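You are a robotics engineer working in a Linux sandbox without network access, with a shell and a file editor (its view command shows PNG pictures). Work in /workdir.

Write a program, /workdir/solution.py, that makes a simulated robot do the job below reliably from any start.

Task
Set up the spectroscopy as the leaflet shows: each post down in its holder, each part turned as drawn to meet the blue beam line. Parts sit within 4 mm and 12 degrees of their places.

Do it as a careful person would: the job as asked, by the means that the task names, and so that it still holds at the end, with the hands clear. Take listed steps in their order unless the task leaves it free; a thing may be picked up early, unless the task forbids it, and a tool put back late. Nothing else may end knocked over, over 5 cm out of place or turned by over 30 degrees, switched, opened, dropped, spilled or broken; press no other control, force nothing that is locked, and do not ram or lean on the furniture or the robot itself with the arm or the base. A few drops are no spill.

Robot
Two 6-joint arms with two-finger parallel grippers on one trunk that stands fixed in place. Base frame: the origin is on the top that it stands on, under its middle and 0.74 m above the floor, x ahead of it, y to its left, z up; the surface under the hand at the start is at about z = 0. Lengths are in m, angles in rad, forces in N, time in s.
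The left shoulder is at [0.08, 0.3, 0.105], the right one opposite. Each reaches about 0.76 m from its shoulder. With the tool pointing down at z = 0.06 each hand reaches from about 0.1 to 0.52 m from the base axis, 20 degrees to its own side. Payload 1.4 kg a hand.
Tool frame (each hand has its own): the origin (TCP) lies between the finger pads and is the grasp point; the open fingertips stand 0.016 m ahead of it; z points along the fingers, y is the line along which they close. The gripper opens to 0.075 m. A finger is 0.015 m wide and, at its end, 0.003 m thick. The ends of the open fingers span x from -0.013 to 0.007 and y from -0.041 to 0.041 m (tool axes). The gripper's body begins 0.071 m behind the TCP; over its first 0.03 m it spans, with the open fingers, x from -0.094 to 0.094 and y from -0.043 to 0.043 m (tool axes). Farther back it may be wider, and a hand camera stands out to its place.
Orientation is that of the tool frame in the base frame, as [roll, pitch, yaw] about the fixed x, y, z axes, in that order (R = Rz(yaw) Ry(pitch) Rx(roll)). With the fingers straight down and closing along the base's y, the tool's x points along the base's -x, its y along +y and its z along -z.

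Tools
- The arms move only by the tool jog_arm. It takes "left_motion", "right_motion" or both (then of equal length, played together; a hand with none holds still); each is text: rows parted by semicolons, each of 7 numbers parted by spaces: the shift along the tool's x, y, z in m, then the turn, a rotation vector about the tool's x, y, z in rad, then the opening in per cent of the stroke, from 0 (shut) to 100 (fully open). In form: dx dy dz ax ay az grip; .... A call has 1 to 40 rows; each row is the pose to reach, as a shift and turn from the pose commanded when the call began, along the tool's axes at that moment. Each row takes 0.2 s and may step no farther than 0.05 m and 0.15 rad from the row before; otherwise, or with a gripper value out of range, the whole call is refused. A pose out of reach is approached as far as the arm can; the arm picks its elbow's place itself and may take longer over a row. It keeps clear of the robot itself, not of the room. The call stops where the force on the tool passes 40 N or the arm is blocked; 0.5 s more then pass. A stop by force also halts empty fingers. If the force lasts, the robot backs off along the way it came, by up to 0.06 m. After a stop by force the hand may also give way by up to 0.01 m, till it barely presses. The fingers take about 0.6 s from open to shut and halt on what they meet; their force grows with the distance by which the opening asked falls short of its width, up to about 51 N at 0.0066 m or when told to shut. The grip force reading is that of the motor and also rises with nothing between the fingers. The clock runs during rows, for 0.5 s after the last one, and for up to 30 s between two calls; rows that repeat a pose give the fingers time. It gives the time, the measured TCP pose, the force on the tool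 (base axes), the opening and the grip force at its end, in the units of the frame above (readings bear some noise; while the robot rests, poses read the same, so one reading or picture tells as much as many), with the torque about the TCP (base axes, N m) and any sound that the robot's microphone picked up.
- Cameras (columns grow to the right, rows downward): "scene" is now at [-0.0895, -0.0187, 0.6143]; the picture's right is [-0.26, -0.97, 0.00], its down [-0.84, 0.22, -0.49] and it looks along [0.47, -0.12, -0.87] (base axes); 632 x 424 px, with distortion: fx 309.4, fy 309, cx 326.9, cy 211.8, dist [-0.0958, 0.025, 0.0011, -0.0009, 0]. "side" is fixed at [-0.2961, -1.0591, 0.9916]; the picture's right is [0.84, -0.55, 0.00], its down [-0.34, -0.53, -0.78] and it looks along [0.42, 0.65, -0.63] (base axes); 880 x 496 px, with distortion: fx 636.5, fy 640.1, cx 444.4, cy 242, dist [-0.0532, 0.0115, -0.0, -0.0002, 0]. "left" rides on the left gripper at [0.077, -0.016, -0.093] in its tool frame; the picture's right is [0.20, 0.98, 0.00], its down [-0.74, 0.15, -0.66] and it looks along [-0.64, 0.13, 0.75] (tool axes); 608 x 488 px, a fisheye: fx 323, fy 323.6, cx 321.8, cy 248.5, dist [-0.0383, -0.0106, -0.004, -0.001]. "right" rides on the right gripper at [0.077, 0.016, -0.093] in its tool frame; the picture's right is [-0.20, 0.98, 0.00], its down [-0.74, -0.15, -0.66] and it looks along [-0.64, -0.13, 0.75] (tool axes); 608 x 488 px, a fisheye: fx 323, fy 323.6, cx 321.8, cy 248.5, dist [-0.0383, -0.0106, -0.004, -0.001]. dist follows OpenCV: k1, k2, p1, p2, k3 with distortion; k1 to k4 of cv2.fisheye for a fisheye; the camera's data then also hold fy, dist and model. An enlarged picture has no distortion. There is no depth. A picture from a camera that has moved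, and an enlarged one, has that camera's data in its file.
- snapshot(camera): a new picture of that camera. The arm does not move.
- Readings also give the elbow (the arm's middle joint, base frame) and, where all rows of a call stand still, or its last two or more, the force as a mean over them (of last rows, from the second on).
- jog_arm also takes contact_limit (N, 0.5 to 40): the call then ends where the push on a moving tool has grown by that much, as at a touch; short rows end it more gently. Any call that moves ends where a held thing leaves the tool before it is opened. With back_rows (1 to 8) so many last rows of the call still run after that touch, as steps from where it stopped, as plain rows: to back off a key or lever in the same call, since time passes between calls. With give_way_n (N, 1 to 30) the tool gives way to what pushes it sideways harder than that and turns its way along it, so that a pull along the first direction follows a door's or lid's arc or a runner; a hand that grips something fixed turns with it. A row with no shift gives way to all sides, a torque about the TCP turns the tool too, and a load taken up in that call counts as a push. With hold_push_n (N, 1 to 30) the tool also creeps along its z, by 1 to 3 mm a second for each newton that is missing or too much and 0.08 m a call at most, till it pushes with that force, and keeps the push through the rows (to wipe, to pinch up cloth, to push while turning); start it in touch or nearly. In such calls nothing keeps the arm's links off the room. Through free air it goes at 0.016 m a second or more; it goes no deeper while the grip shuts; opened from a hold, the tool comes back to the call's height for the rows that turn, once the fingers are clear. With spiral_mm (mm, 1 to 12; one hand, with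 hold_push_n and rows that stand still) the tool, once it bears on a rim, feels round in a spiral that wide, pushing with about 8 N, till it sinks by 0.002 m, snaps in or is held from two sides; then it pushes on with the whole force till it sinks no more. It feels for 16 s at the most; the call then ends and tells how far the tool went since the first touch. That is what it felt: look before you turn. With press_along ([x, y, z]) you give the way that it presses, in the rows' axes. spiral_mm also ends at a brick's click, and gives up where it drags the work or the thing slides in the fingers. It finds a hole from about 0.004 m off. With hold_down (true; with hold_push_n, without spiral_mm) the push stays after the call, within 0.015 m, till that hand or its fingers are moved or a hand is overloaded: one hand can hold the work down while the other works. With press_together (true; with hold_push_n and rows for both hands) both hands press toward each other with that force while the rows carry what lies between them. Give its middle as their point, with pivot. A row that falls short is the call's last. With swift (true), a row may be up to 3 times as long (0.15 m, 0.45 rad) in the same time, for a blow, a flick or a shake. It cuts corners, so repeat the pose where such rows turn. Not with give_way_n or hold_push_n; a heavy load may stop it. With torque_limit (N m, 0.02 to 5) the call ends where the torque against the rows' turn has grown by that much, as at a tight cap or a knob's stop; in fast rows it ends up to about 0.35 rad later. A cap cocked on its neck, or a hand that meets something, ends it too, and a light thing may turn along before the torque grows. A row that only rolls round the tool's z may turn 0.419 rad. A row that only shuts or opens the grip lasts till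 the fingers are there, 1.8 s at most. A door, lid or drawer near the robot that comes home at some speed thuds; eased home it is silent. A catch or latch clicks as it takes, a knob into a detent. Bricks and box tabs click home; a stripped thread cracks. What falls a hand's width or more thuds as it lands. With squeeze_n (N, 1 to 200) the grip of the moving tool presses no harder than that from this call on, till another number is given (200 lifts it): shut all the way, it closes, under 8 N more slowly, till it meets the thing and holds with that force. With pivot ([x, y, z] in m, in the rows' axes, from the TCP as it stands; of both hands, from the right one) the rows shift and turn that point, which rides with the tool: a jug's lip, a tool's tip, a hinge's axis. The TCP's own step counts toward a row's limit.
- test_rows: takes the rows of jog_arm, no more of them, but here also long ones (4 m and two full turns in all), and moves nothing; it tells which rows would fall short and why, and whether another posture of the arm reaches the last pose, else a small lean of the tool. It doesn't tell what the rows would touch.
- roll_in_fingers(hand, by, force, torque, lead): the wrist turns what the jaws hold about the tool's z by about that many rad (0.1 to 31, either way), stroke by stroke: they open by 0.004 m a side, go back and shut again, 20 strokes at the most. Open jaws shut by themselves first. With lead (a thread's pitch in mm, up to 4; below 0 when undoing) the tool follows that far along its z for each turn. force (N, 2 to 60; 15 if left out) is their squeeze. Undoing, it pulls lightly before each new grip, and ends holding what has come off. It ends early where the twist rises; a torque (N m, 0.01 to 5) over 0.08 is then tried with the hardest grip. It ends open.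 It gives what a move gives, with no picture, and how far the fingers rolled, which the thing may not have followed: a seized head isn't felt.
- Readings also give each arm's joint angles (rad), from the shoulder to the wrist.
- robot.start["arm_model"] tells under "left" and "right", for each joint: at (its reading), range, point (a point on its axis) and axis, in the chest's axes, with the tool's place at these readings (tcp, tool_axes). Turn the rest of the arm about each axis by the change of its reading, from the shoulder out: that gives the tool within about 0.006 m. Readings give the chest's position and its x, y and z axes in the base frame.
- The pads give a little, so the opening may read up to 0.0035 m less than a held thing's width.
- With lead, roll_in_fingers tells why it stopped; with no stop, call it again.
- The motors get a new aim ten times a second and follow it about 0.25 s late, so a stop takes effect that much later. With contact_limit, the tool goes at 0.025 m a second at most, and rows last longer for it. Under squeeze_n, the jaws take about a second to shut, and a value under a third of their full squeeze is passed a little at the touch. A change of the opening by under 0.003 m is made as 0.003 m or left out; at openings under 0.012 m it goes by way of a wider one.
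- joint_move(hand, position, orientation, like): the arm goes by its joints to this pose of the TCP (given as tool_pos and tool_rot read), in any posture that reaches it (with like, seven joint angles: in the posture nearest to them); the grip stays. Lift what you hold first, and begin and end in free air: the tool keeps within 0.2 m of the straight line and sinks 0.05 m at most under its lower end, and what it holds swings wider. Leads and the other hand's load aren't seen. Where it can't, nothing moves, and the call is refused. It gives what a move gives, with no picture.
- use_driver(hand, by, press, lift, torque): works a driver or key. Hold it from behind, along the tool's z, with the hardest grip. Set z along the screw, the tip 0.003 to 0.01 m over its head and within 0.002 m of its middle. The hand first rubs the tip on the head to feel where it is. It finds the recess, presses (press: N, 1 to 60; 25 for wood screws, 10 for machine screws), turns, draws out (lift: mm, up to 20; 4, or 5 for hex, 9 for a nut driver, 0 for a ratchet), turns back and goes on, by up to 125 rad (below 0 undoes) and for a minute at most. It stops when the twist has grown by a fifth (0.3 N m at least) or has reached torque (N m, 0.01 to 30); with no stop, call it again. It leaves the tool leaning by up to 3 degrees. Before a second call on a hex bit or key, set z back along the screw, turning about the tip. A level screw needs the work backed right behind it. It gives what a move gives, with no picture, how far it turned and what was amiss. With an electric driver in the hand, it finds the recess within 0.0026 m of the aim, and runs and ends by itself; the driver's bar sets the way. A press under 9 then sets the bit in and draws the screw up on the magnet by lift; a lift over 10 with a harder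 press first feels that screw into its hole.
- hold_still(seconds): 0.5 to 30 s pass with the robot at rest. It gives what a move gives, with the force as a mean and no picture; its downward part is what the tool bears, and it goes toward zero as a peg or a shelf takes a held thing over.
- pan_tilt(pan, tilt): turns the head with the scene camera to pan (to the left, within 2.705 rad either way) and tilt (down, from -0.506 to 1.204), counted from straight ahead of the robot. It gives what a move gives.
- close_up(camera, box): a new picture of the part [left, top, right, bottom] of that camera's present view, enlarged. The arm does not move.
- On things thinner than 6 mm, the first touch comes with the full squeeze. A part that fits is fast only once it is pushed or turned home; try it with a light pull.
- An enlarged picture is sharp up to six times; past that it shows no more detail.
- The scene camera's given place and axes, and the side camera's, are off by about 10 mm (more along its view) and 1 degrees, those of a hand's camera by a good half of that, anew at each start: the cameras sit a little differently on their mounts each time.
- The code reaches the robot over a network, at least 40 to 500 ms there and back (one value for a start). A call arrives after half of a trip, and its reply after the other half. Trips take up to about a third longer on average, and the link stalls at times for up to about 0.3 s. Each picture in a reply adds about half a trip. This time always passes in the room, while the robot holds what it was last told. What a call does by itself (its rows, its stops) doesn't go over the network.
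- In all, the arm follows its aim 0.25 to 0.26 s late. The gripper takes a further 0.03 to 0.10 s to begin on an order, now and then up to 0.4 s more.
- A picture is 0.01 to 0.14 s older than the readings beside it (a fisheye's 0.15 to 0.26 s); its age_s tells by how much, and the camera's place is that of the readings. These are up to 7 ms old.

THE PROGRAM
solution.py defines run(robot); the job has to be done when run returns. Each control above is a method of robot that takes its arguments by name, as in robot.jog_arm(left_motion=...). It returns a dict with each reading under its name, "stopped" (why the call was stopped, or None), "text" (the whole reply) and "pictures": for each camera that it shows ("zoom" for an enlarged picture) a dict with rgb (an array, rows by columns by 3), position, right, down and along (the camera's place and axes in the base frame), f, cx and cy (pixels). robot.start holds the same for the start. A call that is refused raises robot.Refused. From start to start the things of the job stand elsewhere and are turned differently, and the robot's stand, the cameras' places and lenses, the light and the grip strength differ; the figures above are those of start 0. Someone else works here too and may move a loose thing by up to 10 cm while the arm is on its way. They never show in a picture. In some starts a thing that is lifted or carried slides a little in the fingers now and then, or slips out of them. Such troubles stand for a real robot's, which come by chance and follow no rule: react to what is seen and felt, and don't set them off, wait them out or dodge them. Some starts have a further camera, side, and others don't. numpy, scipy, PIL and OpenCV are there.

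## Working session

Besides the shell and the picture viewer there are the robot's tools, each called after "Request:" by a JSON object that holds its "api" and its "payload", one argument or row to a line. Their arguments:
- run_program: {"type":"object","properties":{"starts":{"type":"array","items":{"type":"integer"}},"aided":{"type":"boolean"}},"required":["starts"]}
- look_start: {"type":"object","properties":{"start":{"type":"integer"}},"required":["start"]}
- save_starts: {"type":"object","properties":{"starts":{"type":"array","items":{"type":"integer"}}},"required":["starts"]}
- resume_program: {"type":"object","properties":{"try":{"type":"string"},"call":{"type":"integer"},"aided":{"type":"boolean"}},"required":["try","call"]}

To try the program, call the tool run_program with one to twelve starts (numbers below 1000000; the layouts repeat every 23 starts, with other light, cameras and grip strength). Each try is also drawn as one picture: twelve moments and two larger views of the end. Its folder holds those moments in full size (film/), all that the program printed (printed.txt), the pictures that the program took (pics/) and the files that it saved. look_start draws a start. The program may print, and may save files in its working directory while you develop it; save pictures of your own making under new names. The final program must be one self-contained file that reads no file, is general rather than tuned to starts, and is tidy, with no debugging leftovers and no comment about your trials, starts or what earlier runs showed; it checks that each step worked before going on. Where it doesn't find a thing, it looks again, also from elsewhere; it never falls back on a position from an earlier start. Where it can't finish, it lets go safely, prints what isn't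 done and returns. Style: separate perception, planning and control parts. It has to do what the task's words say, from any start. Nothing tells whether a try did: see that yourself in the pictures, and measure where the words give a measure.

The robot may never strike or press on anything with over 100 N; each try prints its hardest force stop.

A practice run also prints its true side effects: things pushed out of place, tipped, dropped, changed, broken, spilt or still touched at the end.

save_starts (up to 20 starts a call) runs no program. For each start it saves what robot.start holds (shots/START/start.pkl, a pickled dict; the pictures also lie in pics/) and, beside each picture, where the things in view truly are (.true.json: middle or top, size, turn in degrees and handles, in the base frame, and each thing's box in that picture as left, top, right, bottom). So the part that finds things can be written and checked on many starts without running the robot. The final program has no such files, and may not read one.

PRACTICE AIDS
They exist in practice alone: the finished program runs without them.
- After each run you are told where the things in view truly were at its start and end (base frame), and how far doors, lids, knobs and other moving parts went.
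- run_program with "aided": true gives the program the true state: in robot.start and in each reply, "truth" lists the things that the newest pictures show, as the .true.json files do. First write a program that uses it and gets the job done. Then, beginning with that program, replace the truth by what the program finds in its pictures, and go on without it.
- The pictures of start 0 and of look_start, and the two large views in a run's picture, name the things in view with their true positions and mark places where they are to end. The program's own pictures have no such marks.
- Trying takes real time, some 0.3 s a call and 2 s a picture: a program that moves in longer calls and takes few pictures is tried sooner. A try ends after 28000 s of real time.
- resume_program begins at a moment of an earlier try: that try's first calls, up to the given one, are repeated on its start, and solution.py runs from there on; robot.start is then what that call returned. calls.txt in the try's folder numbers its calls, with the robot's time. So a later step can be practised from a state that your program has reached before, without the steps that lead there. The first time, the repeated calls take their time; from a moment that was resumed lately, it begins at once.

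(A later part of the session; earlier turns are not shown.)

Request:
{"api": "run_program", "payload": {
  "starts": [2,20,6,23,27,40,41,42,32,38],
  "aided": true
}}

```text
start 2: the program ran to its end; ended at 23 s after 29 calls; force stops 0; side effects: none; picture: runs/011_start2/film.png
truly, at the start (base frame, m): spectroscopy breadboard middle [0.249, 0.017, 0.028], turned -13.0 degrees; cell cradle middle [0.388, 0.346, 0.036], turned -170.0 degrees; red mirror middle [0.277, 0.239, 0.041], turned 149.0 degrees; cube table middle [0.557, 0.27, 0.035], turned 131.0 degrees; red mirror middle [0.347, -0.137, 0.023], turned -58.0 degrees; green detector middle [0.265, -0.385, 0.053], turned 117.0 degrees; blue collimator middle [0.466, 0.121, 0.046], turned 153.0 degrees; gold waveplate middle [0.313, 0.416, 0.048], turned 58.0 degrees; black iris middle [0.521, -0.265, 0.051], turned 54.0 degrees; red mirror middle [0.534, -0.429, 0.022], turned 112.0 degrees; polarising cube middle [0.454, -0.099, 0.01], turned -177.0 degrees; vapour cell middle [0.18, -0.248, 0.013], turned 54.0 degrees; heater jacket middle [0.534, -0.325, 0.016], turned 15.0 degrees; optics stand middle [0.383, 0.267, 0.013], turned -82.0 degrees; optics stand middle [0.408, -0.267, 0.013], turned -90.0 degrees; cell rest middle [0.29, -0.275, 0.007], turned -90.0 degrees
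truly, at the end (base frame, m): spectroscopy breadboard middle [0.249, 0.017, 0.028], turned -13.0 degrees; cell cradle middle [0.388, 0.346, 0.036], turned -170.0 degrees; red mirror middle [0.277, 0.239, 0.041], turned 149.0 degrees; cube table middle [0.557, 0.27, 0.035], turned 131.0 degrees; red mirror middle [0.347, -0.137, 0.023], turned -58.0 degrees; green detector middle [0.265, -0.385, 0.053], turned 117.0 degrees; blue collimator middle [0.466, 0.121, 0.046], turned 153.0 degrees; gold waveplate middle [0.313, 0.416, 0.048], turned 58.0 degrees; black iris middle [0.521, -0.265, 0.051], turned 54.0 degrees; red mirror middle [0.534, -0.429, 0.022], turned 112.0 degrees; polarising cube middle [0.454, -0.099, 0.01], turned -177.0 degrees; vapour cell middle [0.18, -0.248, 0.013], turned 54.0 degrees; heater jacket middle [0.534, -0.325, 0.016], turned 15.0 degrees

start 20: the program ran to its end; ended at 24 s after 29 calls; force stops 0; side effects: none; picture: runs/011_start20/film.png
truly, at the start (base frame, m): spectroscopy breadboard middle [0.304, 0.15, 0.028], turned -129.0 degrees; cell cradle middle [0.192, 0.482, 0.036], turned -74.0 degrees; red mirror middle [0.472, 0.481, 0.052], turned 4.0 degrees; cube table middle [0.644, 0.41, 0.035], turned 162.0 degrees; red mirror middle [0.391, -0.264, 0.022], turned 159.0 degrees; green detector middle [0.55, -0.123, 0.053], turned 1.0 degrees; blue collimator middle [0.312, 0.542, 0.046], turned 179.0 degrees; gold waveplate middle [0.182, 0.398, 0.048], turned -29.0 degrees; black iris middle [0.198, -0.282, 0.051], turned -88.0 degrees; red mirror middle [0.56, -0.247, 0.022], turned -20.0 degrees; polarising cube middle [0.126, -0.069, 0.01], turned 41.0 degrees; vapour cell middle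 [0.155, -0.179, 0.013], turned 140.0 degrees; heater jacket middle [0.305, -0.225, 0.016], turned 0.0 degrees; optics stand middle [0.408, -0.117, 0.013], turned -90.0 degrees; optics stand middle [0.375, 0.435, 0.013], turned -90.0 degrees; cell rest middle [0.29, -0.125, 0.007], turned -90.0 degrees
truly, at the end (base frame, m): spectroscopy breadboard middle [0.304, 0.15, 0.028], turned -129.0 degrees; cell cradle middle [0.192, 0.482, 0.036], turned -74.0 degrees; red mirror middle [0.472, 0.481, 0.052], turned 4.0 degrees; cube table middle [0.644, 0.41, 0.035], turned 162.0 degrees; red mirror middle [0.391, -0.264, 0.022], turned 159.0 degrees; green detector middle [0.55, -0.123, 0.053], turned 1.0 degrees; blue collimator middle [0.312, 0.542, 0.046], turned 179.0 degrees; gold waveplate middle [0.182, 0.398, 0.048], turned -29.0 degrees; black iris middle [0.198, -0.282, 0.051], turned -88.0 degrees; red mirror middle [0.56, -0.247, 0.022], turned -20.0 degrees; polarising cube middle [0.126, -0.069, 0.01], turned 41.0 degrees; vapour cell middle [0.155, -0.179, 0.013], turned 140.0 degrees; heater jacket middle [0.305, -0.225, 0.016], turned 0.0 degrees
!! None ["right hand out of reach, approached as far as the arm can: row 11 (row 11: the arm can't take that pose from this posture; short by 0.021 m and 0.087 rad)"]

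start 6: the program ran to its end; ended at 21 s after 29 calls; force stops 0; side effects: none; picture: runs/011_start6/film.png
truly, at the start (base frame, m): spectroscopy breadboard middle [0.33, -0.14, 0.028], turned -90.0 degrees; cell cradle middle [0.593, 0.15, 0.036], turned -42.0 degrees; red mirror middle [0.099, 0.141, 0.022], turned 173.0 degrees; cube table middle [0.385, 0.058, 0.035], turned 25.0 degrees; red mirror middle [0.169, -0.389, 0.022], turned -16.0 degrees; green detector middle [0.48, -0.534, 0.053], turned -89.0 degrees; blue collimator middle [0.263, 0.264, 0.046], turned -90.0 degrees; gold waveplate middle [0.134, -0.126, 0.048], turned 162.0 degrees; black iris middle [0.277, -0.341, 0.051], turned -148.0 degrees; red mirror middle [0.262, -0.549, 0.022], turned -71.0 degrees; polarising cube middle [0.439, -0.319, 0.01], turned -130.0 degrees; vapour cell middle [0.607, -0.431, 0.013], turned 10.0 degrees; heater jacket middle [0.422, -0.576, 0.016], turned -75.0 degrees; optics stand middle [0.375, 0.135, 0.013], turned -90.0 degrees; cell rest middle [0.29, -0.425, 0.007], turned -90.0 degrees; optics stand middle [0.408, -0.417, 0.013], turned -90.0 degrees
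truly, at the end (base frame, m): spectroscopy breadboard middle [0.33, -0.14, 0.028], turned -90.0 degrees; cell cradle middle [0.593, 0.15, 0.036], turned -42.0 degrees; red mirror middle [0.099, 0.141, 0.022], turned 173.0 degrees; cube table middle [0.385, 0.058, 0.035], turned 25.0 degrees; red mirror middle [0.169, -0.389, 0.022], turned -16.0 degrees; green detector middle [0.48, -0.534, 0.053], turned -89.0 degrees; blue collimator middle [0.263, 0.264, 0.046], turned -90.0 degrees; gold waveplate middle [0.134, -0.126, 0.048], turned 162.0 degrees; black iris middle [0.277, -0.341, 0.051], turned -148.0 degrees; red mirror middle [0.262, -0.549, 0.022], turned -71.0 degrees; polarising cube middle [0.439, -0.319, 0.01], turned -130.0 degrees; vapour cell middle [0.607, -0.431, 0.013], turned 10.0 degrees; heater jacket middle [0.422, -0.576, 0.016], turned -75.0 degrees

start 23: the program ran to its end; ended at 33 s after 29 calls; force stops 0; side effects: none; picture: runs/011_start23/film.png
truly, at the start (base frame, m): spectroscopy breadboard middle [0.283, -0.108, 0.028], turned 12.0 degrees; cell cradle middle [0.566, 0.136, 0.036], turned -91.0 degrees; red mirror middle [0.455, 0.279, 0.022], turned 169.0 degrees; cube table middle [0.213, 0.138, 0.035], turned 149.0 degrees; red mirror middle [0.361, -0.296, 0.022], turned -50.0 degrees; green detector middle [0.578, -0.434, 0.053], turned -3.0 degrees; blue collimator middle [0.329, 0.29, 0.046], turned -154.0 degrees; gold waveplate middle [0.081, 0.176, 0.048], turned -23.0 degrees; black iris middle [0.137, -0.319, 0.051], turned -92.0 degrees; red mirror middle [0.153, -0.457, 0.022], turned 133.0 degrees; polarising cube middle [0.292, -0.527, 0.01], turned -100.0 degrees; vapour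 cell middle [0.356, -0.624, 0.013], turned -130.0 degrees; heater jacket middle [0.479, -0.548, 0.016], turned 121.0 degrees; optics stand middle [0.375, 0.135, 0.013], turned -90.0 degrees; cell rest middle [0.29, -0.425, 0.007], turned -90.0 degrees; optics stand middle [0.408, -0.417, 0.013], turned -90.0 degrees
truly, at the end (base frame, m): spectroscopy breadboard middle [0.283, -0.108, 0.028], turned 12.0 degrees; cell cradle middle [0.566, 0.136, 0.036], turned -91.0 degrees; red mirror middle [0.455, 0.279, 0.022], turned 169.0 degrees; cube table middle [0.213, 0.138, 0.035], turned 149.0 degrees; red mirror middle [0.361, -0.296, 0.022], turned -50.0 degrees; green detector middle [0.578, -0.434, 0.053], turned -3.0 degrees; blue collimator middle [0.329, 0.29, 0.046], turned -154.0 degrees; gold waveplate middle [0.081, 0.176, 0.048], turned -23.0 degrees; black iris middle [0.137, -0.319, 0.051], turned -92.0 degrees; red mirror middle [0.153, -0.457, 0.022], turned 133.0 degrees; polarising cube middle [0.292, -0.527, 0.01], turned -100.0 degrees; vapour cell middle [0.356, -0.624, 0.013], turned -130.0 degrees; heater jacket middle [0.479, -0.548, 0.016], turned 121.0 degrees
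!! None ["left hand out of reach, approached as far as the arm can: row 11 (row 11: the arm can't take that pose from this posture; short by 0.021 m and 0.087 rad)"]
!! None ["right hand out of reach, approached as far as the arm can: row 11 (row 11: the arm can't take that pose from this posture; short by 0.03 m and 0.122 rad)"]

start 27: the program ran to its end; ended at 25 s after 29 calls; force stops 0; side effects: none; picture: runs/011_start27/film.png
truly, at the start (base frame, m): spectroscopy breadboard middle [0.333, 0.228, 0.028], turned -95.0 degrees; cell cradle middle [0.489, 0.568, 0.036], turned 151.0 degrees; red mirror middle [0.113, 0.521, 0.022], turned -49.0 degrees; cube table middle [0.382, 0.451, 0.035], turned -167.0 degrees; red mirror middle [0.365, 0.024, 0.053], turned 99.0 degrees; green detector middle [0.39, -0.142, 0.053], turned -121.0 degrees; blue collimator middle [0.183, 0.451, 0.046], turned -137.0 degrees; gold waveplate middle [0.291, 0.652, 0.048], turned 9.0 degrees; black iris middle [0.485, 0.187, 0.051], turned -90.0 degrees; red mirror middle [0.131, -0.027, 0.022], turned -119.0 degrees; polarising cube middle [0.167, 0.116, 0.01], turned 15.0 degrees; vapour cell middle [0.527, -0.028, 0.013], turned 72.0 degrees; heater jacket middle [0.425, -0.241, 0.016], turned -96.0 degrees; spectroscopy leaflet middle [0.62, 0.262, 0.133], turned -91.0 degrees; optics stand middle [0.375, 0.535, 0.013], turned -90.0 degrees; optics stand middle [0.407, -0.017, 0.013], turned -90.0 degrees
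truly, at the end (base frame, m): spectroscopy breadboard middle [0.333, 0.228, 0.028], turned -95.0 degrees; cell cradle middle [0.489, 0.568, 0.036], turned 151.0 degrees; red mirror middle [0.113, 0.521, 0.022], turned -49.0 degrees; cube table middle [0.382, 0.451, 0.035], turned -167.0 degrees; red mirror middle [0.365, 0.024, 0.053], turned 99.0 degrees; green detector middle [0.39, -0.142, 0.053], turned -121.0 degrees; blue collimator middle [0.183, 0.451, 0.046], turned -137.0 degrees; gold waveplate middle [0.291, 0.652, 0.048], turned 9.0 degrees; black iris middle [0.485, 0.187, 0.051], turned -90.0 degrees; red mirror middle [0.131, -0.027, 0.022], turned -119.0 degrees; polarising cube middle [0.167, 0.116, 0.01], turned 15.0 degrees; vapour cell middle [0.527, -0.028, 0.013], turned 72.0 degrees; heater jacket middle [0.425, -0.241, 0.016], turned -96.0 degrees

start 40: the program ran to its end; ended at 20 s after 29 calls; force stops 0; side effects: none; picture: runs/011_start40/film.png
truly, at the start (base frame, m): spectroscopy breadboard middle [0.303, -0.183, 0.028], turned 6.0 degrees; cell cradle middle [0.174, -0.008, 0.036], turned -179.0 degrees; red mirror middle [0.342, 0.166, 0.022], turned -33.0 degrees; cube table middle [0.427, 0.155, 0.035], turned -70.0 degrees; red mirror middle [0.124, -0.491, 0.022], turned 25.0 degrees; green detector middle [0.16, -0.357, 0.053], turned -25.0 degrees; blue collimator middle [0.2, 0.128, 0.046], turned -28.0 degrees; gold waveplate middle [0.561, -0.067, 0.048], turned 62.0 degrees; black iris middle [0.23, -0.518, 0.051], turned 37.0 degrees; red mirror middle [0.256, -0.627, 0.022], turned 8.0 degrees; polarising cube middle [0.425, -0.657, 0.01], turned 68.0 degrees; vapour cell middle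 [0.299, -0.36, 0.013], turned 8.0 degrees; heater jacket middle [0.541, -0.619, 0.016], turned -169.0 degrees; spectroscopy leaflet middle [0.611, -0.328, 0.133], turned -95.0 degrees; optics stand middle [0.408, -0.517, 0.013], turned -90.0 degrees; cell rest middle [0.29, -0.525, 0.007], turned -90.0 degrees
truly, at the end (base frame, m): spectroscopy breadboard middle [0.303, -0.183, 0.028], turned 6.0 degrees; cell cradle middle [0.174, -0.008, 0.036], turned -179.0 degrees; red mirror middle [0.342, 0.166, 0.022], turned -33.0 degrees; cube table middle [0.427, 0.155, 0.035], turned -70.0 degrees; red mirror middle [0.124, -0.491, 0.022], turned 25.0 degrees; green detector middle [0.16, -0.357, 0.053], turned -25.0 degrees; blue collimator middle [0.2, 0.128, 0.046], turned -28.0 degrees; gold waveplate middle [0.561, -0.067, 0.048], turned 62.0 degrees; black iris middle [0.23, -0.518, 0.051], turned 37.0 degrees; red mirror middle [0.256, -0.627, 0.022], turned 8.0 degrees; polarising cube middle [0.425, -0.657, 0.01], turned 68.0 degrees; vapour cell middle [0.299, -0.36, 0.013], turned 8.0 degrees; heater jacket middle [0.541, -0.619, 0.016], turned -169.0 degrees

start 41: the program ran to its end; ended at 20 s after 29 calls; force stops 0; side effects: none; picture: runs/011_start41/film.png
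truly, at the start (base frame, m): spectroscopy breadboard middle [0.372, 0.256, 0.028], turned -90.0 degrees; cell cradle middle [0.588, 0.546, 0.036], turned 3.0 degrees; red mirror middle [0.435, 0.671, 0.022], turned -171.0 degrees; cube table middle [0.207, 0.178, 0.035], turned -153.0 degrees; red mirror middle [0.357, -0.144, 0.022], turned -50.0 degrees; green detector middle [0.443, 0.053, 0.053], turned -32.0 degrees; blue collimator middle [0.149, 0.573, 0.046], turned 81.0 degrees; gold waveplate middle [0.451, 0.452, 0.048], turned 130.0 degrees; black iris middle [0.292, 0.06, 0.051], turned 131.0 degrees; red mirror middle [0.119, 0.03, 0.022], turned -61.0 degrees; polarising cube middle [0.103, -0.107, 0.01], turned -138.0 degrees; vapour cell middle [0.28, -0.039, 0.02], turned -99.0 degrees; heater jacket middle [0.141, -0.229, 0.016], turned 147.0 degrees; spectroscopy leaflet middle [0.619, 0.288, 0.133], turned -91.0 degrees; optics stand middle [0.375, 0.535, 0.013], turned -90.0 degrees; optics stand middle [0.408, -0.017, 0.013], turned -90.0 degrees
truly, at the end (base frame, m): spectroscopy breadboard middle [0.372, 0.256, 0.028], turned -90.0 degrees; cell cradle middle [0.588, 0.546, 0.036], turned 3.0 degrees; red mirror middle [0.435, 0.671, 0.022], turned -171.0 degrees; cube table middle [0.207, 0.178, 0.035], turned -153.0 degrees; red mirror middle [0.357, -0.144, 0.022], turned -50.0 degrees; green detector middle [0.443, 0.053, 0.053], turned -32.0 degrees; blue collimator middle [0.149, 0.573, 0.046], turned 81.0 degrees; gold waveplate middle [0.451, 0.452, 0.048], turned 130.0 degrees; black iris middle [0.292, 0.06, 0.051], turned 131.0 degrees; red mirror middle [0.119, 0.03, 0.022], turned -61.0 degrees; polarising cube middle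 [0.103, -0.107, 0.01], turned -138.0 degrees; vapour cell middle [0.28, -0.039, 0.02], turned -99.0 degrees; heater jacket middle [0.141, -0.229, 0.016], turned 147.0 degrees
!! None ["left hand out of reach, approached as far as the arm can: row 11 (row 11: the arm can't take that pose from this posture; short by 0.018 m and 0.087 rad)"]
!! None ["right hand out of reach, approached as far as the arm can: row 11 (row 11: the arm can't take that pose from this posture; short by 0.024 m and 0.105 rad)"]

start 42: the program ran to its end; ended at 33 s after 29 calls; force stops 0; side effects: none; picture: runs/011_start42/film.png
truly, at the start (base frame, m): spectroscopy breadboard middle [0.265, -0.086, 0.028], turned -89.0 degrees; cell cradle middle [0.405, 0.185, 0.04], turned -90.0 degrees; red mirror middle [0.519, 0.277, 0.022], turned 108.0 degrees; cube table middle [0.125, 0.115, 0.035], turned -164.0 degrees; red mirror middle [0.456, -0.518, 0.022], turned -114.0 degrees; green detector middle [0.094, -0.443, 0.053], turned -146.0 degrees; blue collimator middle [0.139, 0.201, 0.046], turned 105.0 degrees; gold waveplate middle [0.238, 0.315, 0.048], turned 52.0 degrees; black iris middle [0.226, -0.302, 0.051], turned 7.0 degrees; red mirror middle [0.4, -0.409, 0.053], turned -90.0 degrees; polarising cube middle [0.422, -0.27, 0.01], turned 51.0 degrees; vapour cell middle [0.173, -0.485, 0.013], turned 166.0 degrees; heater jacket middle [0.567, -0.288, 0.016], turned 124.0 degrees; optics stand middle [0.358, -0.368, 0.013], turned -90.0 degrees; optics stand middle [0.325, 0.185, 0.013], turned -90.0 degrees; cell rest middle [0.24, -0.375, 0.007], turned -90.0 degrees
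truly, at the end (base frame, m): spectroscopy breadboard middle [0.265, -0.086, 0.028], turned -89.0 degrees; cell cradle middle [0.405, 0.185, 0.04], turned -90.0 degrees; red mirror middle [0.519, 0.277, 0.022], turned 108.0 degrees; cube table middle [0.125, 0.115, 0.035], turned -164.0 degrees; red mirror middle [0.456, -0.518, 0.022], turned -114.0 degrees; green detector middle [0.094, -0.443, 0.053], turned -146.0 degrees; blue collimator middle [0.139, 0.201, 0.046], turned 105.0 degrees; gold waveplate middle [0.238, 0.315, 0.048], turned 52.0 degrees; black iris middle [0.226, -0.302, 0.051], turned 7.0 degrees; red mirror middle [0.4, -0.409, 0.053], turned -90.0 degrees; polarising cube middle [0.422, -0.27, 0.01], turned 51.0 degrees; vapour cell middle [0.173, -0.485, 0.013], turned 166.0 degrees; heater jacket middle [0.567, -0.288, 0.016], turned 124.0 degrees

start 32: the program ran to its end; ended at 23 s after 29 calls; force stops 0; side effects: none; picture: runs/011_start32/film.png
truly, at the start (base frame, m): spectroscopy breadboard middle [0.294, -0.148, 0.028], turned -81.0 degrees; cell cradle middle [0.6, 0.131, 0.036], turned -17.0 degrees; red mirror middle [0.419, 0.235, 0.022], turned 142.0 degrees; cube table middle [0.252, 0.262, 0.035], turned -32.0 degrees; red mirror middle [0.087, -0.462, 0.022], turned 50.0 degrees; green detector middle [0.335, -0.608, 0.053], turned -16.0 degrees; blue collimator middle [0.184, 0.23, 0.046], turned 143.0 degrees; gold waveplate middle [0.464, 0.001, 0.048], turned 56.0 degrees; black iris middle [0.341, -0.423, 0.051], turned -169.0 degrees; red mirror middle [0.421, -0.517, 0.022], turned 157.0 degrees; polarising cube middle [0.469, -0.219, 0.01], turned -54.0 degrees; vapour cell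 middle [0.555, -0.439, 0.013], turned 115.0 degrees; heater jacket middle [0.201, -0.402, 0.016], turned -121.0 degrees; optics stand middle [0.375, 0.135, 0.013], turned -90.0 degrees; cell rest middle [0.29, -0.425, 0.007], turned -90.0 degrees; optics stand middle [0.408, -0.417, 0.013], turned -90.0 degrees
truly, at the end (base frame, m): spectroscopy breadboard middle [0.294, -0.148, 0.028], turned -81.0 degrees; cell cradle middle [0.6, 0.131, 0.036], turned -17.0 degrees; red mirror middle [0.419, 0.235, 0.022], turned 142.0 degrees; cube table middle [0.252, 0.262, 0.035], turned -32.0 degrees; red mirror middle [0.087, -0.462, 0.022], turned 50.0 degrees; green detector middle [0.335, -0.608, 0.053], turned -16.0 degrees; blue collimator middle [0.184, 0.23, 0.046], turned 143.0 degrees; gold waveplate middle [0.464, 0.001, 0.048], turned 56.0 degrees; black iris middle [0.341, -0.423, 0.051], turned -169.0 degrees; red mirror middle [0.421, -0.517, 0.022], turned 157.0 degrees; polarising cube middle [0.469, -0.219, 0.01], turned -54.0 degrees; vapour cell middle [0.555, -0.439, 0.013], turned 115.0 degrees; heater jacket middle [0.201, -0.402, 0.016], turned -121.0 degrees

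start 38: the program ran to its end; ended at 23 s after 29 calls; force stops 0; side effects: none; picture: runs/011_start38/film.png
truly, at the start (base frame, m): spectroscopy breadboard middle [0.307, 0.077, 0.028], turned -91.0 degrees; cell cradle middle [0.451, 0.329, 0.04], turned -89.0 degrees; red mirror middle [0.344, 0.492, 0.022], turned -171.0 degrees; cube table middle [0.472, 0.194, 0.035], turned -92.0 degrees; red mirror middle [0.196, -0.252, 0.022], turned -170.0 degrees; green detector middle [0.204, -0.152, 0.053], turned -100.0 degrees; blue collimator middle [0.621, 0.373, 0.046], turned -49.0 degrees; gold waveplate middle [0.524, 0.332, 0.048], turned 168.0 degrees; black iris middle [0.303, -0.345, 0.051], turned 98.0 degrees; red mirror middle [0.194, -0.385, 0.022], turned 59.0 degrees; polarising cube middle [0.456, -0.078, 0.01], turned -81.0 degrees; vapour cell middle [0.296, -0.217, 0.02], turned -116.0 degrees; heater jacket middle [0.109, -0.127, 0.016], turned 38.0 degrees; optics stand middle [0.371, 0.328, 0.013], turned -89.0 degrees; optics stand middle [0.408, -0.217, 0.013], turned -90.0 degrees; cell rest middle [0.296, -0.217, 0.007], turned -116.0 degrees
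truly, at the end (base frame, m): spectroscopy breadboard middle [0.307, 0.077, 0.028], turned -91.0 degrees; cell cradle middle [0.451, 0.329, 0.04], turned -89.0 degrees; red mirror middle [0.344, 0.492, 0.022], turned -171.0 degrees; cube table middle [0.472, 0.194, 0.035], turned -92.0 degrees; red mirror middle [0.196, -0.252, 0.022], turned -170.0 degrees; green detector middle [0.204, -0.152, 0.053], turned -100.0 degrees; blue collimator middle [0.621, 0.373, 0.046], turned -49.0 degrees; gold waveplate middle [0.524, 0.332, 0.048], turned 168.0 degrees; black iris middle [0.303, -0.345, 0.051], turned 98.0 degrees; red mirror middle [0.194, -0.385, 0.022], turned 59.0 degrees; polarising cube middle [0.456, -0.078, 0.01], turned -81.0 degrees; vapour cell middle [0.296, -0.217, 0.02], turned -116.0 degrees; heater jacket middle [0.109, -0.127, 0.016], turned 38.0 degrees
```

```bash
cd /workdir; ls; ls src dev; wc -l src/*.py dev/*.py
```

```text
dev
pics
runs
shots
solution.py
src
src_old
start0
dev:
__pycache__
board0.py
cal0.py
cal1.py
cal2.py
cam0.py
collect_survey.py
fitdims.py
fitfinger.py
fithold.py
found.pkl
init_parts.py
load.py
mont.py
pm.py
rig.py
truth.py

src:
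__pycache__
body.py
fit.py
geom.py
kin.py
parts.py
search.py
shape.py
view.py
   75 src/body.py
   75 src/fit.py
   80 src/geom.py
   71 src/kin.py
  147 src/parts.py
   14 src/search.py
  169 src/shape.py
   70 src/view.py
   42 dev/board0.py
   15 dev/cal0.py
   32 dev/cal1.py
   11 dev/cal2.py
   10 dev/cam0.py
   19 dev/collect_survey.py
   39 dev/fitdims.py
   64 dev/fitfinger.py
   39 dev/fithold.py
   48 dev/init_parts.py
    8 dev/load.py
   12 dev/mont.py
   54 dev/pm.py
   43 dev/rig.py
    9 dev/truth.py
 1146 total
```

```bash
cd /workdir; cat src/geom.py src/kin.py src/view.py src/shape.py
```

```text
import numpy as np
import cv2
from scipy.spatial.transform import Rotation
#--
# ======================================================================
# Geometry: poses are 4 x 4 matrices, lengths in m, angles in rad
# ======================================================================

MM = 0.001
X, Y, Z = np.eye(3)


def unit(v):
    v = np.asarray(v, float)
    return v / (np.linalg.norm(v, axis=-1, keepdims=True) + 1e-12)


def turn(vector):
    """Rotation matrix of a rotation vector."""
    return cv2.Rodrigues(np.asarray(vector, float).reshape(3, 1))[0]


def turn_vector(rotation):
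    return Rotation.from_matrix(rotation[:3, :3]).as_rotvec()


def turn_between(a, b):
    """Smallest rotation that takes direction a to direction b."""
    axis = np.cross(a, b)
    if np.linalg.norm(axis) < 1e-9 and np.dot(a, b) < 0:
        return turn(np.pi * unit(np.cross(a, X if abs(a[0]) < 0.9 else Y)))
    return turn(unit(axis) * np.arctan2(np.linalg.norm(axis), np.dot(a, b)))


def angle_between(a, b):
    return float(np.arctan2(np.linalg.norm(np.cross(a, b)), np.dot(a, b)))


def wrap(angle, period=2 * np.pi):
    return (angle + period / 2) % period - period / 2


def pose(position=(0, 0, 0), rotation=None):
    result = np.eye(4)
    result[:3, 3] = position
    if rotation is not None:
        result[:3, :3] = rotation
    return result


def inverse(p):
    return pose(-p[:3, :3].T @ p[:3, 3], p[:3, :3].T)


def apply(p, points):
    return np.asarray(points) @ p[:3, :3].T + p[:3, 3]


def shifted(p, shift):
    return pose(p[:3, 3] + shift, p[:3, :3])


def turned_about(p, point, rotation):
    """Pose p, turned about a point of the frame that it is given in."""
    return pose(point + rotation @ (p[:3, 3] - point), rotation @ p[:3, :3])


def heading(p):
    return float(np.arctan2(p[1, 0], p[0, 0]))


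def gap(a, b):
    """Distance and angle between two poses."""
    return (float(np.linalg.norm(a[:3, 3] - b[:3, 3])),
            float(np.linalg.norm(turn_vector(a[:3, :3].T @ b[:3, :3]))))


def blend(a, b, share):
    return pose(a[:3, 3] + share * (b[:3, 3] - a[:3, 3]),
                a[:3, :3] @ turn(share * turn_vector(a[:3, :3].T @ b[:3, :3])))
from geom import *
#--
# ======================================================================
# Kinematics of one arm
# ======================================================================

class Chain:
    """Base yaw, three pitch joints, a side joint and a roll; sizes come from the arm model."""

    def __init__(self, model, chest):
        used = [i for i, axis in enumerate(model["axis"]) if np.any(axis)]
        self.used = used
        self.at = np.array(model["at"], float)[used]
        self.limits = np.array(model["range"], float)[used]
        self.points = np.array(model["point"], float)[used] + chest
        self.axes = unit(np.array(model["axis"], float)[used])
        left, _, right = np.linalg.svd(np.array(model["tool_axes"], float).T)
        self.tool = pose(np.array(model["tcp"]) + chest, left @ right)
        self.sense = float(np.sign(self.axes[0, 2]))
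        self.base = self.points[0] * (1, 1, 0)
        p, roll_axis = self.points, self.tool[:3, 2]
        wrist = p[5] + roll_axis * np.dot(p[4] - p[5], roll_axis)
        self.shoulder = np.array([np.linalg.norm((p[1] - p[0])[:2]), p[1, 2]])
        self.lengths = [np.linalg.norm(b - a) for a, b in ((p[1], p[2]), (p[2], p[3]), (p[3], wrist))]
        self.crank = angle_between(p[2] - p[1], p[3] - p[2]) - self.at[2]
        self.wrist_in_tool = apply(inverse(self.tool), wrist)

    def links(self, q):
        """Tool pose, and each joint's point and axis, at the joint angles q."""
        moved, points, axes = np.eye(4), [], []
        for point, axis, angle in zip(self.points, self.axes, q - self.at):
            points.append(apply(moved, point))
            axes.append(moved[:3, :3] @ axis)
            moved = moved @ turned_about(np.eye(4), point, turn(axis * angle))
        return moved @ self.tool, np.array(points), np.array(axes)

    def forward(self, q):
        return self.links(q)[0]

    def solve(self, tools):
        """Joint angles for tool poses (..., 4, 4), and how far they stay inside their ranges."""
        tools = np.asarray(tools)
        along, across = tools[..., :3, 2], tools[..., :3, 0]
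        wrist = tools[..., :3, 3] + tools[..., :3, :3] @ self.wrist_in_tool - self.base
        azimuth = np.arctan2(wrist[..., 1], wrist[..., 0])
        out = np.stack([np.cos(azimuth), np.sin(azimuth), 0 * azimuth], -1)
        normal = np.cross(Z, out)
        side = np.arcsin(np.clip((along * normal).sum(-1), -1, 1))
        pitch = np.arctan2((along * out).sum(-1), along[..., 2]) % (2 * np.pi)
        upper, fore, last = self.lengths
        r = np.hypot(wrist[..., 0], wrist[..., 1]) - last * np.sin(pitch) - self.shoulder[0]
        z = wrist[..., 2] - last * np.cos(pitch) - self.shoulder[1]
        cosine = (r * r + z * z - upper ** 2 - fore ** 2) / (2 * upper * fore)
        bend = np.arccos(np.clip(cosine, -1, 1))
        lift = np.arctan2(r, z) - np.arctan2(fore * np.sin(bend), upper + fore * np.cos(bend))
        unrolled = np.cos(pitch)[..., None] * out - np.sin(pitch)[..., None] * Z
        roll = np.arctan2((np.cross(unrolled, across) * along).sum(-1), (unrolled * across).sum(-1))
        q = np.stack([self.sense * azimuth, lift, bend - self.crank, pitch - lift - bend + self.crank,
                      np.pi / 2 - self.sense * side, self.sense * roll], -1)
        margin = np.minimum(q - self.limits[:, 0], self.limits[:, 1] - q).min(-1)
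        return q, np.minimum(margin, np.where(cosine < 1, bend - 0.25, 0.75 - cosine))

    def skeleton(self, q):
        """Shoulder, elbow, wrist joint and wrist centre for joint angles (..., 6)."""
        azimuth = self.sense * q[..., 0]
        out = np.stack([np.cos(azimuth), np.sin(azimuth), 0 * azimuth], -1)
        points = [self.base + self.shoulder[0] * out + self.shoulder[1] * Z]
        slopes = (q[..., 1], q[..., 1] + q[..., 2] + self.crank, q[..., 1:4].sum(-1))
        for length, slope in zip(self.lengths, slopes):
            points.append(points[-1] + length * (np.sin(slope)[..., None] * out + np.cos(slope)[..., None] * Z))
        return np.stack(points, -2)
from geom import *
#--
# ======================================================================
# Perception, part 1: pictures and their cameras
# ======================================================================

class View:
    """One picture with its lens and the pose of its camera."""

    def __init__(self, picture):
        self.rgb = np.ascontiguousarray(picture["rgb"])
        self.size = self.rgb.shape[1::-1]
        self.focal = np.array([picture["f"], picture.get("fy", picture["f"])], float)
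        self.centre = np.array([picture["cx"], picture["cy"]], float) - 0.5
        self.lens = picture.get("model") if picture.get("dist") is not None else None
        self.dist = np.asarray(picture["dist"], float) if self.lens else None
        left, _, right = np.linalg.svd(np.array([picture[k] for k in ("right", "down", "along")], float).T)
        self.stated = pose(picture["position"], left @ right)
        self.pose = self.stated

    def pixels(self, local):
        """Pixels of points given in the camera's frame."""
        x, y, z = local[..., 0], local[..., 1], local[..., 2]
        k = self.dist
        if self.lens == "fisheye":
            r = np.hypot(x, y) + 1e-12
            t = np.minimum(np.arctan2(r, z), 1.45)
            t2 = t * t
            scale = t * (1 + t2 * (k[0] + t2 * (k[1] + t2 * (k[2] + t2 * k[3])))) / r
            x, y = x * scale, y * scale
        else:
            z = np.maximum(z, 1e-3)
            x, y = x / z, y / z
            if self.lens:
                r2 = np.minimum(x * x + y * y, 4.0)
                scale = 1 + r2 * (k[0] + r2 * (k[1] + r2 * k[4]))
                x, y = (x * scale + 2 * k[2] * x * y + k[3] * (r2 + 2 * x * x),
                        y * scale + k[2] * (r2 + 2 * y * y) + 2 * k[3] * x * y)
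        return np.stack([x, y], -1) * self.focal + self.centre

    def project(self, points):
        return self.pixels(apply(inverse(self.pose), points))

    def rays(self, pixels):
        """Unit directions of pixels, in the world."""
        flat = np.asarray(pixels, float).reshape(-1, 1, 2)
        matrix = np.array([[self.focal[0], 0, self.centre[0]], [0, self.focal[1], self.centre[1]], [0, 0, 1]])
        if self.lens == "fisheye":
            xy = cv2.fisheye.undistortPoints(flat, matrix, self.dist)
        else:
            xy = cv2.undistortPointsIter(flat, matrix, self.dist, None, None, (cv2.TERM_CRITERIA_COUNT, 20, 0))
        local = unit(np.c_[xy.reshape(-1, 2), np.ones(len(flat))])
        return (local @ self.pose[:3, :3].T).reshape(np.shape(pixels)[:-1] + (3,))

    def on_level(self, pixels, height):
        """World points at a given height that the pixels show."""
        rays = self.rays(pixels)
        return self.pose[:3, 3] + rays * ((height - self.pose[2, 3]) / np.minimum(rays[..., 2:], -1e-3))

    def inside(self, pixels, border=2):
        return np.all((pixels >= border) & (pixels <= np.array(self.size) - 1 - border), axis=-1)


def sample(image, pixels):
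    """Bilinear values of an image at pixels (..., 2)."""
    flat = np.asarray(pixels, np.float32).reshape(-1, 2)
    grid = np.zeros(((len(flat) // 512 + 1) * 512, 2), np.float32)
    grid[:len(flat)] = flat
    values = cv2.remap(image, grid.reshape(-1, 512, 2), None, cv2.INTER_LINEAR, borderMode=cv2.BORDER_REPLICATE)
    return values.reshape((-1,) + image.shape[2:])[:len(flat)].reshape(np.shape(pixels)[:-1] + image.shape[2:])
from geom import *
from scipy.spatial import ConvexHull
#--
# ======================================================================
# Shapes: unions of convex pieces, with points on their edges and faces
# ======================================================================

PAINTS = ("grey", "steel", "glass", "black", "red", "orange", "gold", "green", "blue", "purple")
PAINT_WEIGHTS = np.array([0.3, 0.3, 0.3, 1, 1, 1, 1, 1, 1, 1])
SLAB_NORMALS = unit([X, Y, Z, X + Y, X - Y, X + Z, X - Z, Y + Z, Y - Z])


def block(xs, ys, zs, paint, bevel=0.0):
    """A box between the given limits in mm, with bevelled edges."""
    middle = np.mean([xs, ys, zs], axis=1)
    half = np.ptp([xs, ys, zs], axis=1) / 2
    signs = np.array([[a, b, c] for a in (-1, 1) for b in (-1, 1) for c in (-1, 1)])
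    corners = [middle + signs * (half - bevel * (1 - axis)) for axis in np.eye(3)]
    return np.unique(np.concatenate(corners), axis=0) * MM, paint


def circle(axis, centre, level, radius, sides=24):
    """Points in mm round an axis (0, 1 or 2); centre holds the two other coordinates."""
    angles = (np.arange(sides) + 0.5) * 2 * np.pi / sides
    flat = np.asarray(centre) + radius * np.c_[np.cos(angles), np.sin(angles)]
    return np.insert(flat, axis, level, axis=1)


def rod(axis, centre, ends, radius, paint, bevel=(0.0, 0.0), sides=24):
    rings = [circle(axis, centre, level, r, sides) for level, r in
             ((ends[0], radius - bevel[0]), (ends[0] + bevel[0], radius),
              (ends[1] - bevel[1], radius), (ends[1], radius - bevel[1]))]
    return np.unique(np.concatenate(rings), axis=0) * MM, paint


def solid(corners, paint):
    return np.array(corners, float) * MM, paint


def outline(corners, normal, paint=None):
    """A closed line drawn on a face that has the given normal."""
    return np.array(corners, float) * MM, np.array(normal, float), paint


class Shape:
    def __init__(self, pieces, outlines=(), spacing=2.0 * MM):
        self.pieces = pieces
        self.corners = np.concatenate([corners for corners, _ in pieces])
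        self.low, self.high = self.corners.min(0), self.corners.max(0)
        self.middle = (self.low + self.high) / 2
        self.radius = np.linalg.norm(self.corners - self.middle, axis=1).max()
        hulls = [ConvexHull(corners) for corners, _ in pieces]
        self.centre_of_mass = np.average([c.mean(0) for c, _ in pieces], axis=0, weights=[h.volume for h in hulls])
        planes = [np.unique(np.round(hull.equations, 6), axis=0) for hull in hulls]
        self.planes = np.concatenate(planes)
        self.first_plane = np.cumsum([0] + [len(p) for p in planes[:-1]])
        slabs = np.array([[(c @ SLAB_NORMALS.T).min(0), (c @ SLAB_NORMALS.T).max(0)] for c, _ in pieces])
        self.slab_middle, self.slab_half = slabs.mean(1), np.ptp(slabs, axis=1) / 2
        self._find_edges(hulls, outlines, spacing)
        self._find_skin(hulls, 1.5 * spacing)
        self.glances = {}

    def depths(self, points):
        """How far points lie outside each piece (below zero: inside)."""
        return np.maximum.reduceat(points @ self.planes[:, :3].T + self.planes[:, 3], self.first_plane, axis=-1)

    def _find_edges(self, hulls, outlines, spacing):
        lines = []
        for number, hull in enumerate(hulls):
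            for face, neighbours in enumerate(hull.neighbors):
                for corner, other in enumerate(neighbours):
                    a, b = hull.equations[face, :3], hull.equations[other, :3]
                    if other > face and a @ b < 0.9999:
                        ends = hull.points[np.delete(hull.simplices[face], corner)]
                        lines.append((*ends, a, b, a @ b < 0.88, self.pieces[number][1], number))
        for corners, normal, paint in outlines:
            for a, b in zip(corners, np.roll(corners, -1, axis=0)):
                lines.append((a, b, normal, normal, True, paint, -1))
        rows, rest = [], 0.5
        for a, b, *details in lines:
            rest += np.linalg.norm(b - a) / spacing
            count, rest = int(rest), rest % 1
            rows += [(a + (b - a) * (i + 0.5) / count, unit(b - a), *details) for i in range(count)]
        at, along, first, second, crease, paint, owner = (np.array(column) for column in zip(*rows))
        others = np.arange(len(hulls)) != owner[:, None]
        keep = ~((self.depths(at) < -0.1 * MM) & others).any(1)
        alike = others & (np.array([p for _, p in self.pieces], object) == paint[:, None]) & (owner >= 0)[:, None]
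        for a, b in ((first, second), (second, first)):
            beyond = unit(b - a * (a * b).sum(1, keepdims=True))
            keep &= ~((self.depths(at + 0.4 * MM * beyond - 0.1 * MM * a) < 0) & alike).any(1)
        self.edge, self.edge_along, self.crease = at[keep], along[keep], crease[keep]
        self.edge_faces = np.stack([first[keep], second[keep]], 1)
        self.edge_sharp = np.where((owner < 0) | ((first * second).sum(1) < 0.3), 1.0, 0.4)[keep]

    def _find_skin(self, hulls, spacing):
        random, found = np.random.default_rng(0), []
        for hull, (_, paint) in zip(hulls, self.pieces):
            triangles = hull.points[hull.simplices]
            areas = np.linalg.norm(np.cross(*(triangles[:, 1:] - triangles[:, :1]).swapaxes(0, 1)), axis=1) / 2
            count = int(areas.sum() / spacing ** 2) + 1
            faces = np.searchsorted(np.cumsum(areas), (np.arange(count) + 0.5) * areas.sum() / count)
            points = np.einsum("nk,nkd->nd", random.dirichlet([1, 1, 1], count), triangles[faces])
            found.append(np.c_[points, hull.equations[faces, :3], np.full(count, PAINTS.index(paint))])
        found = np.concatenate(found)
        found = found[self.depths(found[:, :3] + 0.2 * MM * found[:, 3:6]).min(1) > 0]
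        self.skin, self.skin_normal, self.skin_paint = found[:, :3], found[:, 3:6], found[:, 6].astype(int)

    def hides(self, points, eye, grown=-0.15 * MM):
        """Which of the points the shape hides from an eye (all in its own frame)."""
        planes = self.planes.astype(np.float32)
        start = points.astype(np.float32) @ planes[:, :3].T + (planes[:, 3] - np.float32(grown))
        end = planes[:, :3] @ eye.astype(np.float32) + (planes[:, 3] - np.float32(grown))
        with np.errstate(divide="ignore", invalid="ignore"):
            share = start / (start - end)
        enter = np.where(start > 0, np.where(end > 0, 2, share), 0)
        leave = np.where((start <= 0) & (end > 0), share, 1)
        return (np.maximum.reduceat(enter, self.first_plane, axis=1)
                < np.minimum.reduceat(leave, self.first_plane, axis=1)).any(1)

    def seen_edges(self, eye):
        """Numbers of the edge points that an eye sees, and which of them lie on a contour."""
        facing = np.einsum("nkd,nd->nk", self.edge_faces, eye - self.edge) > 0
        contour = facing[:, 0] != facing[:, 1]
        numbers = np.flatnonzero(contour | (self.crease & facing[:, 0]))
        numbers = numbers[~self.hides(self.edge[numbers], eye)]
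        return numbers, contour[numbers]

    def seen_skin(self, eye):
        slant = (self.skin_normal * unit(eye - self.skin)).sum(1)
        numbers = np.flatnonzero(slant > 0.1)
        numbers = numbers[~self.hides(self.skin[numbers], eye)]
        return numbers, slant[numbers]

    def glance(self, eye, count=70):
        """Numbers of a few of the edge points and of the face points in sight from about there."""
        distance = np.linalg.norm(eye - self.middle)
        key = (*np.round(5 * (eye - self.middle) / distance).astype(int), round(np.log(distance)))
        if key not in self.glances:
            edges, contour = self.seen_edges(eye)
            faces, slant = self.seen_skin(eye)
            self.glances[key] = (thinned(edges, np.where(contour, 1.0, 0.6 * self.edge_sharp[edges]), count),
                                 thinned(faces, slant * PAINT_WEIGHTS[self.skin_paint[faces]], count // 2))
        return self.glances[key]

    def distances(self, points):
        """Lower bounds of how far points lie from the shape."""
        along = points @ SLAB_NORMALS.T
        return (np.abs(along[:, None] - self.slab_middle) - self.slab_half).max(2).min(1)

    def resting_turns(self):
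        """Orientations in which the shape can lie on a flat top, the steadiest first."""
        centre = self.centre_of_mass
        planes = ConvexHull(self.corners).equations
        heights = -(planes[:, :3] @ centre + planes[:, 3])
        normals = []
        for normal in planes[np.argsort(heights), :3]:
            if all(normal @ other < 0.97 for other in normals):
                tipped = unit(normal + 0.2 * unit(np.cross(normal, SLAB_NORMALS + 0.01)))
                tipped = np.r_[tipped, unit(2 * normal - tipped)]
                if ((self.corners - centre) @ tipped.T).max(0).min() > ((self.corners - centre) @ normal).max():
                    normals.append(normal)
        return [turn_between(normal, -Z) for normal in normals]


def thinned(numbers, weights, count):
    """About count of the numbers, evenly drawn by weight."""
    if not len(numbers):
        return numbers
    return numbers[np.searchsorted(np.cumsum(weights), (np.arange(count) + 0.5) * weights.sum() / count)]
```

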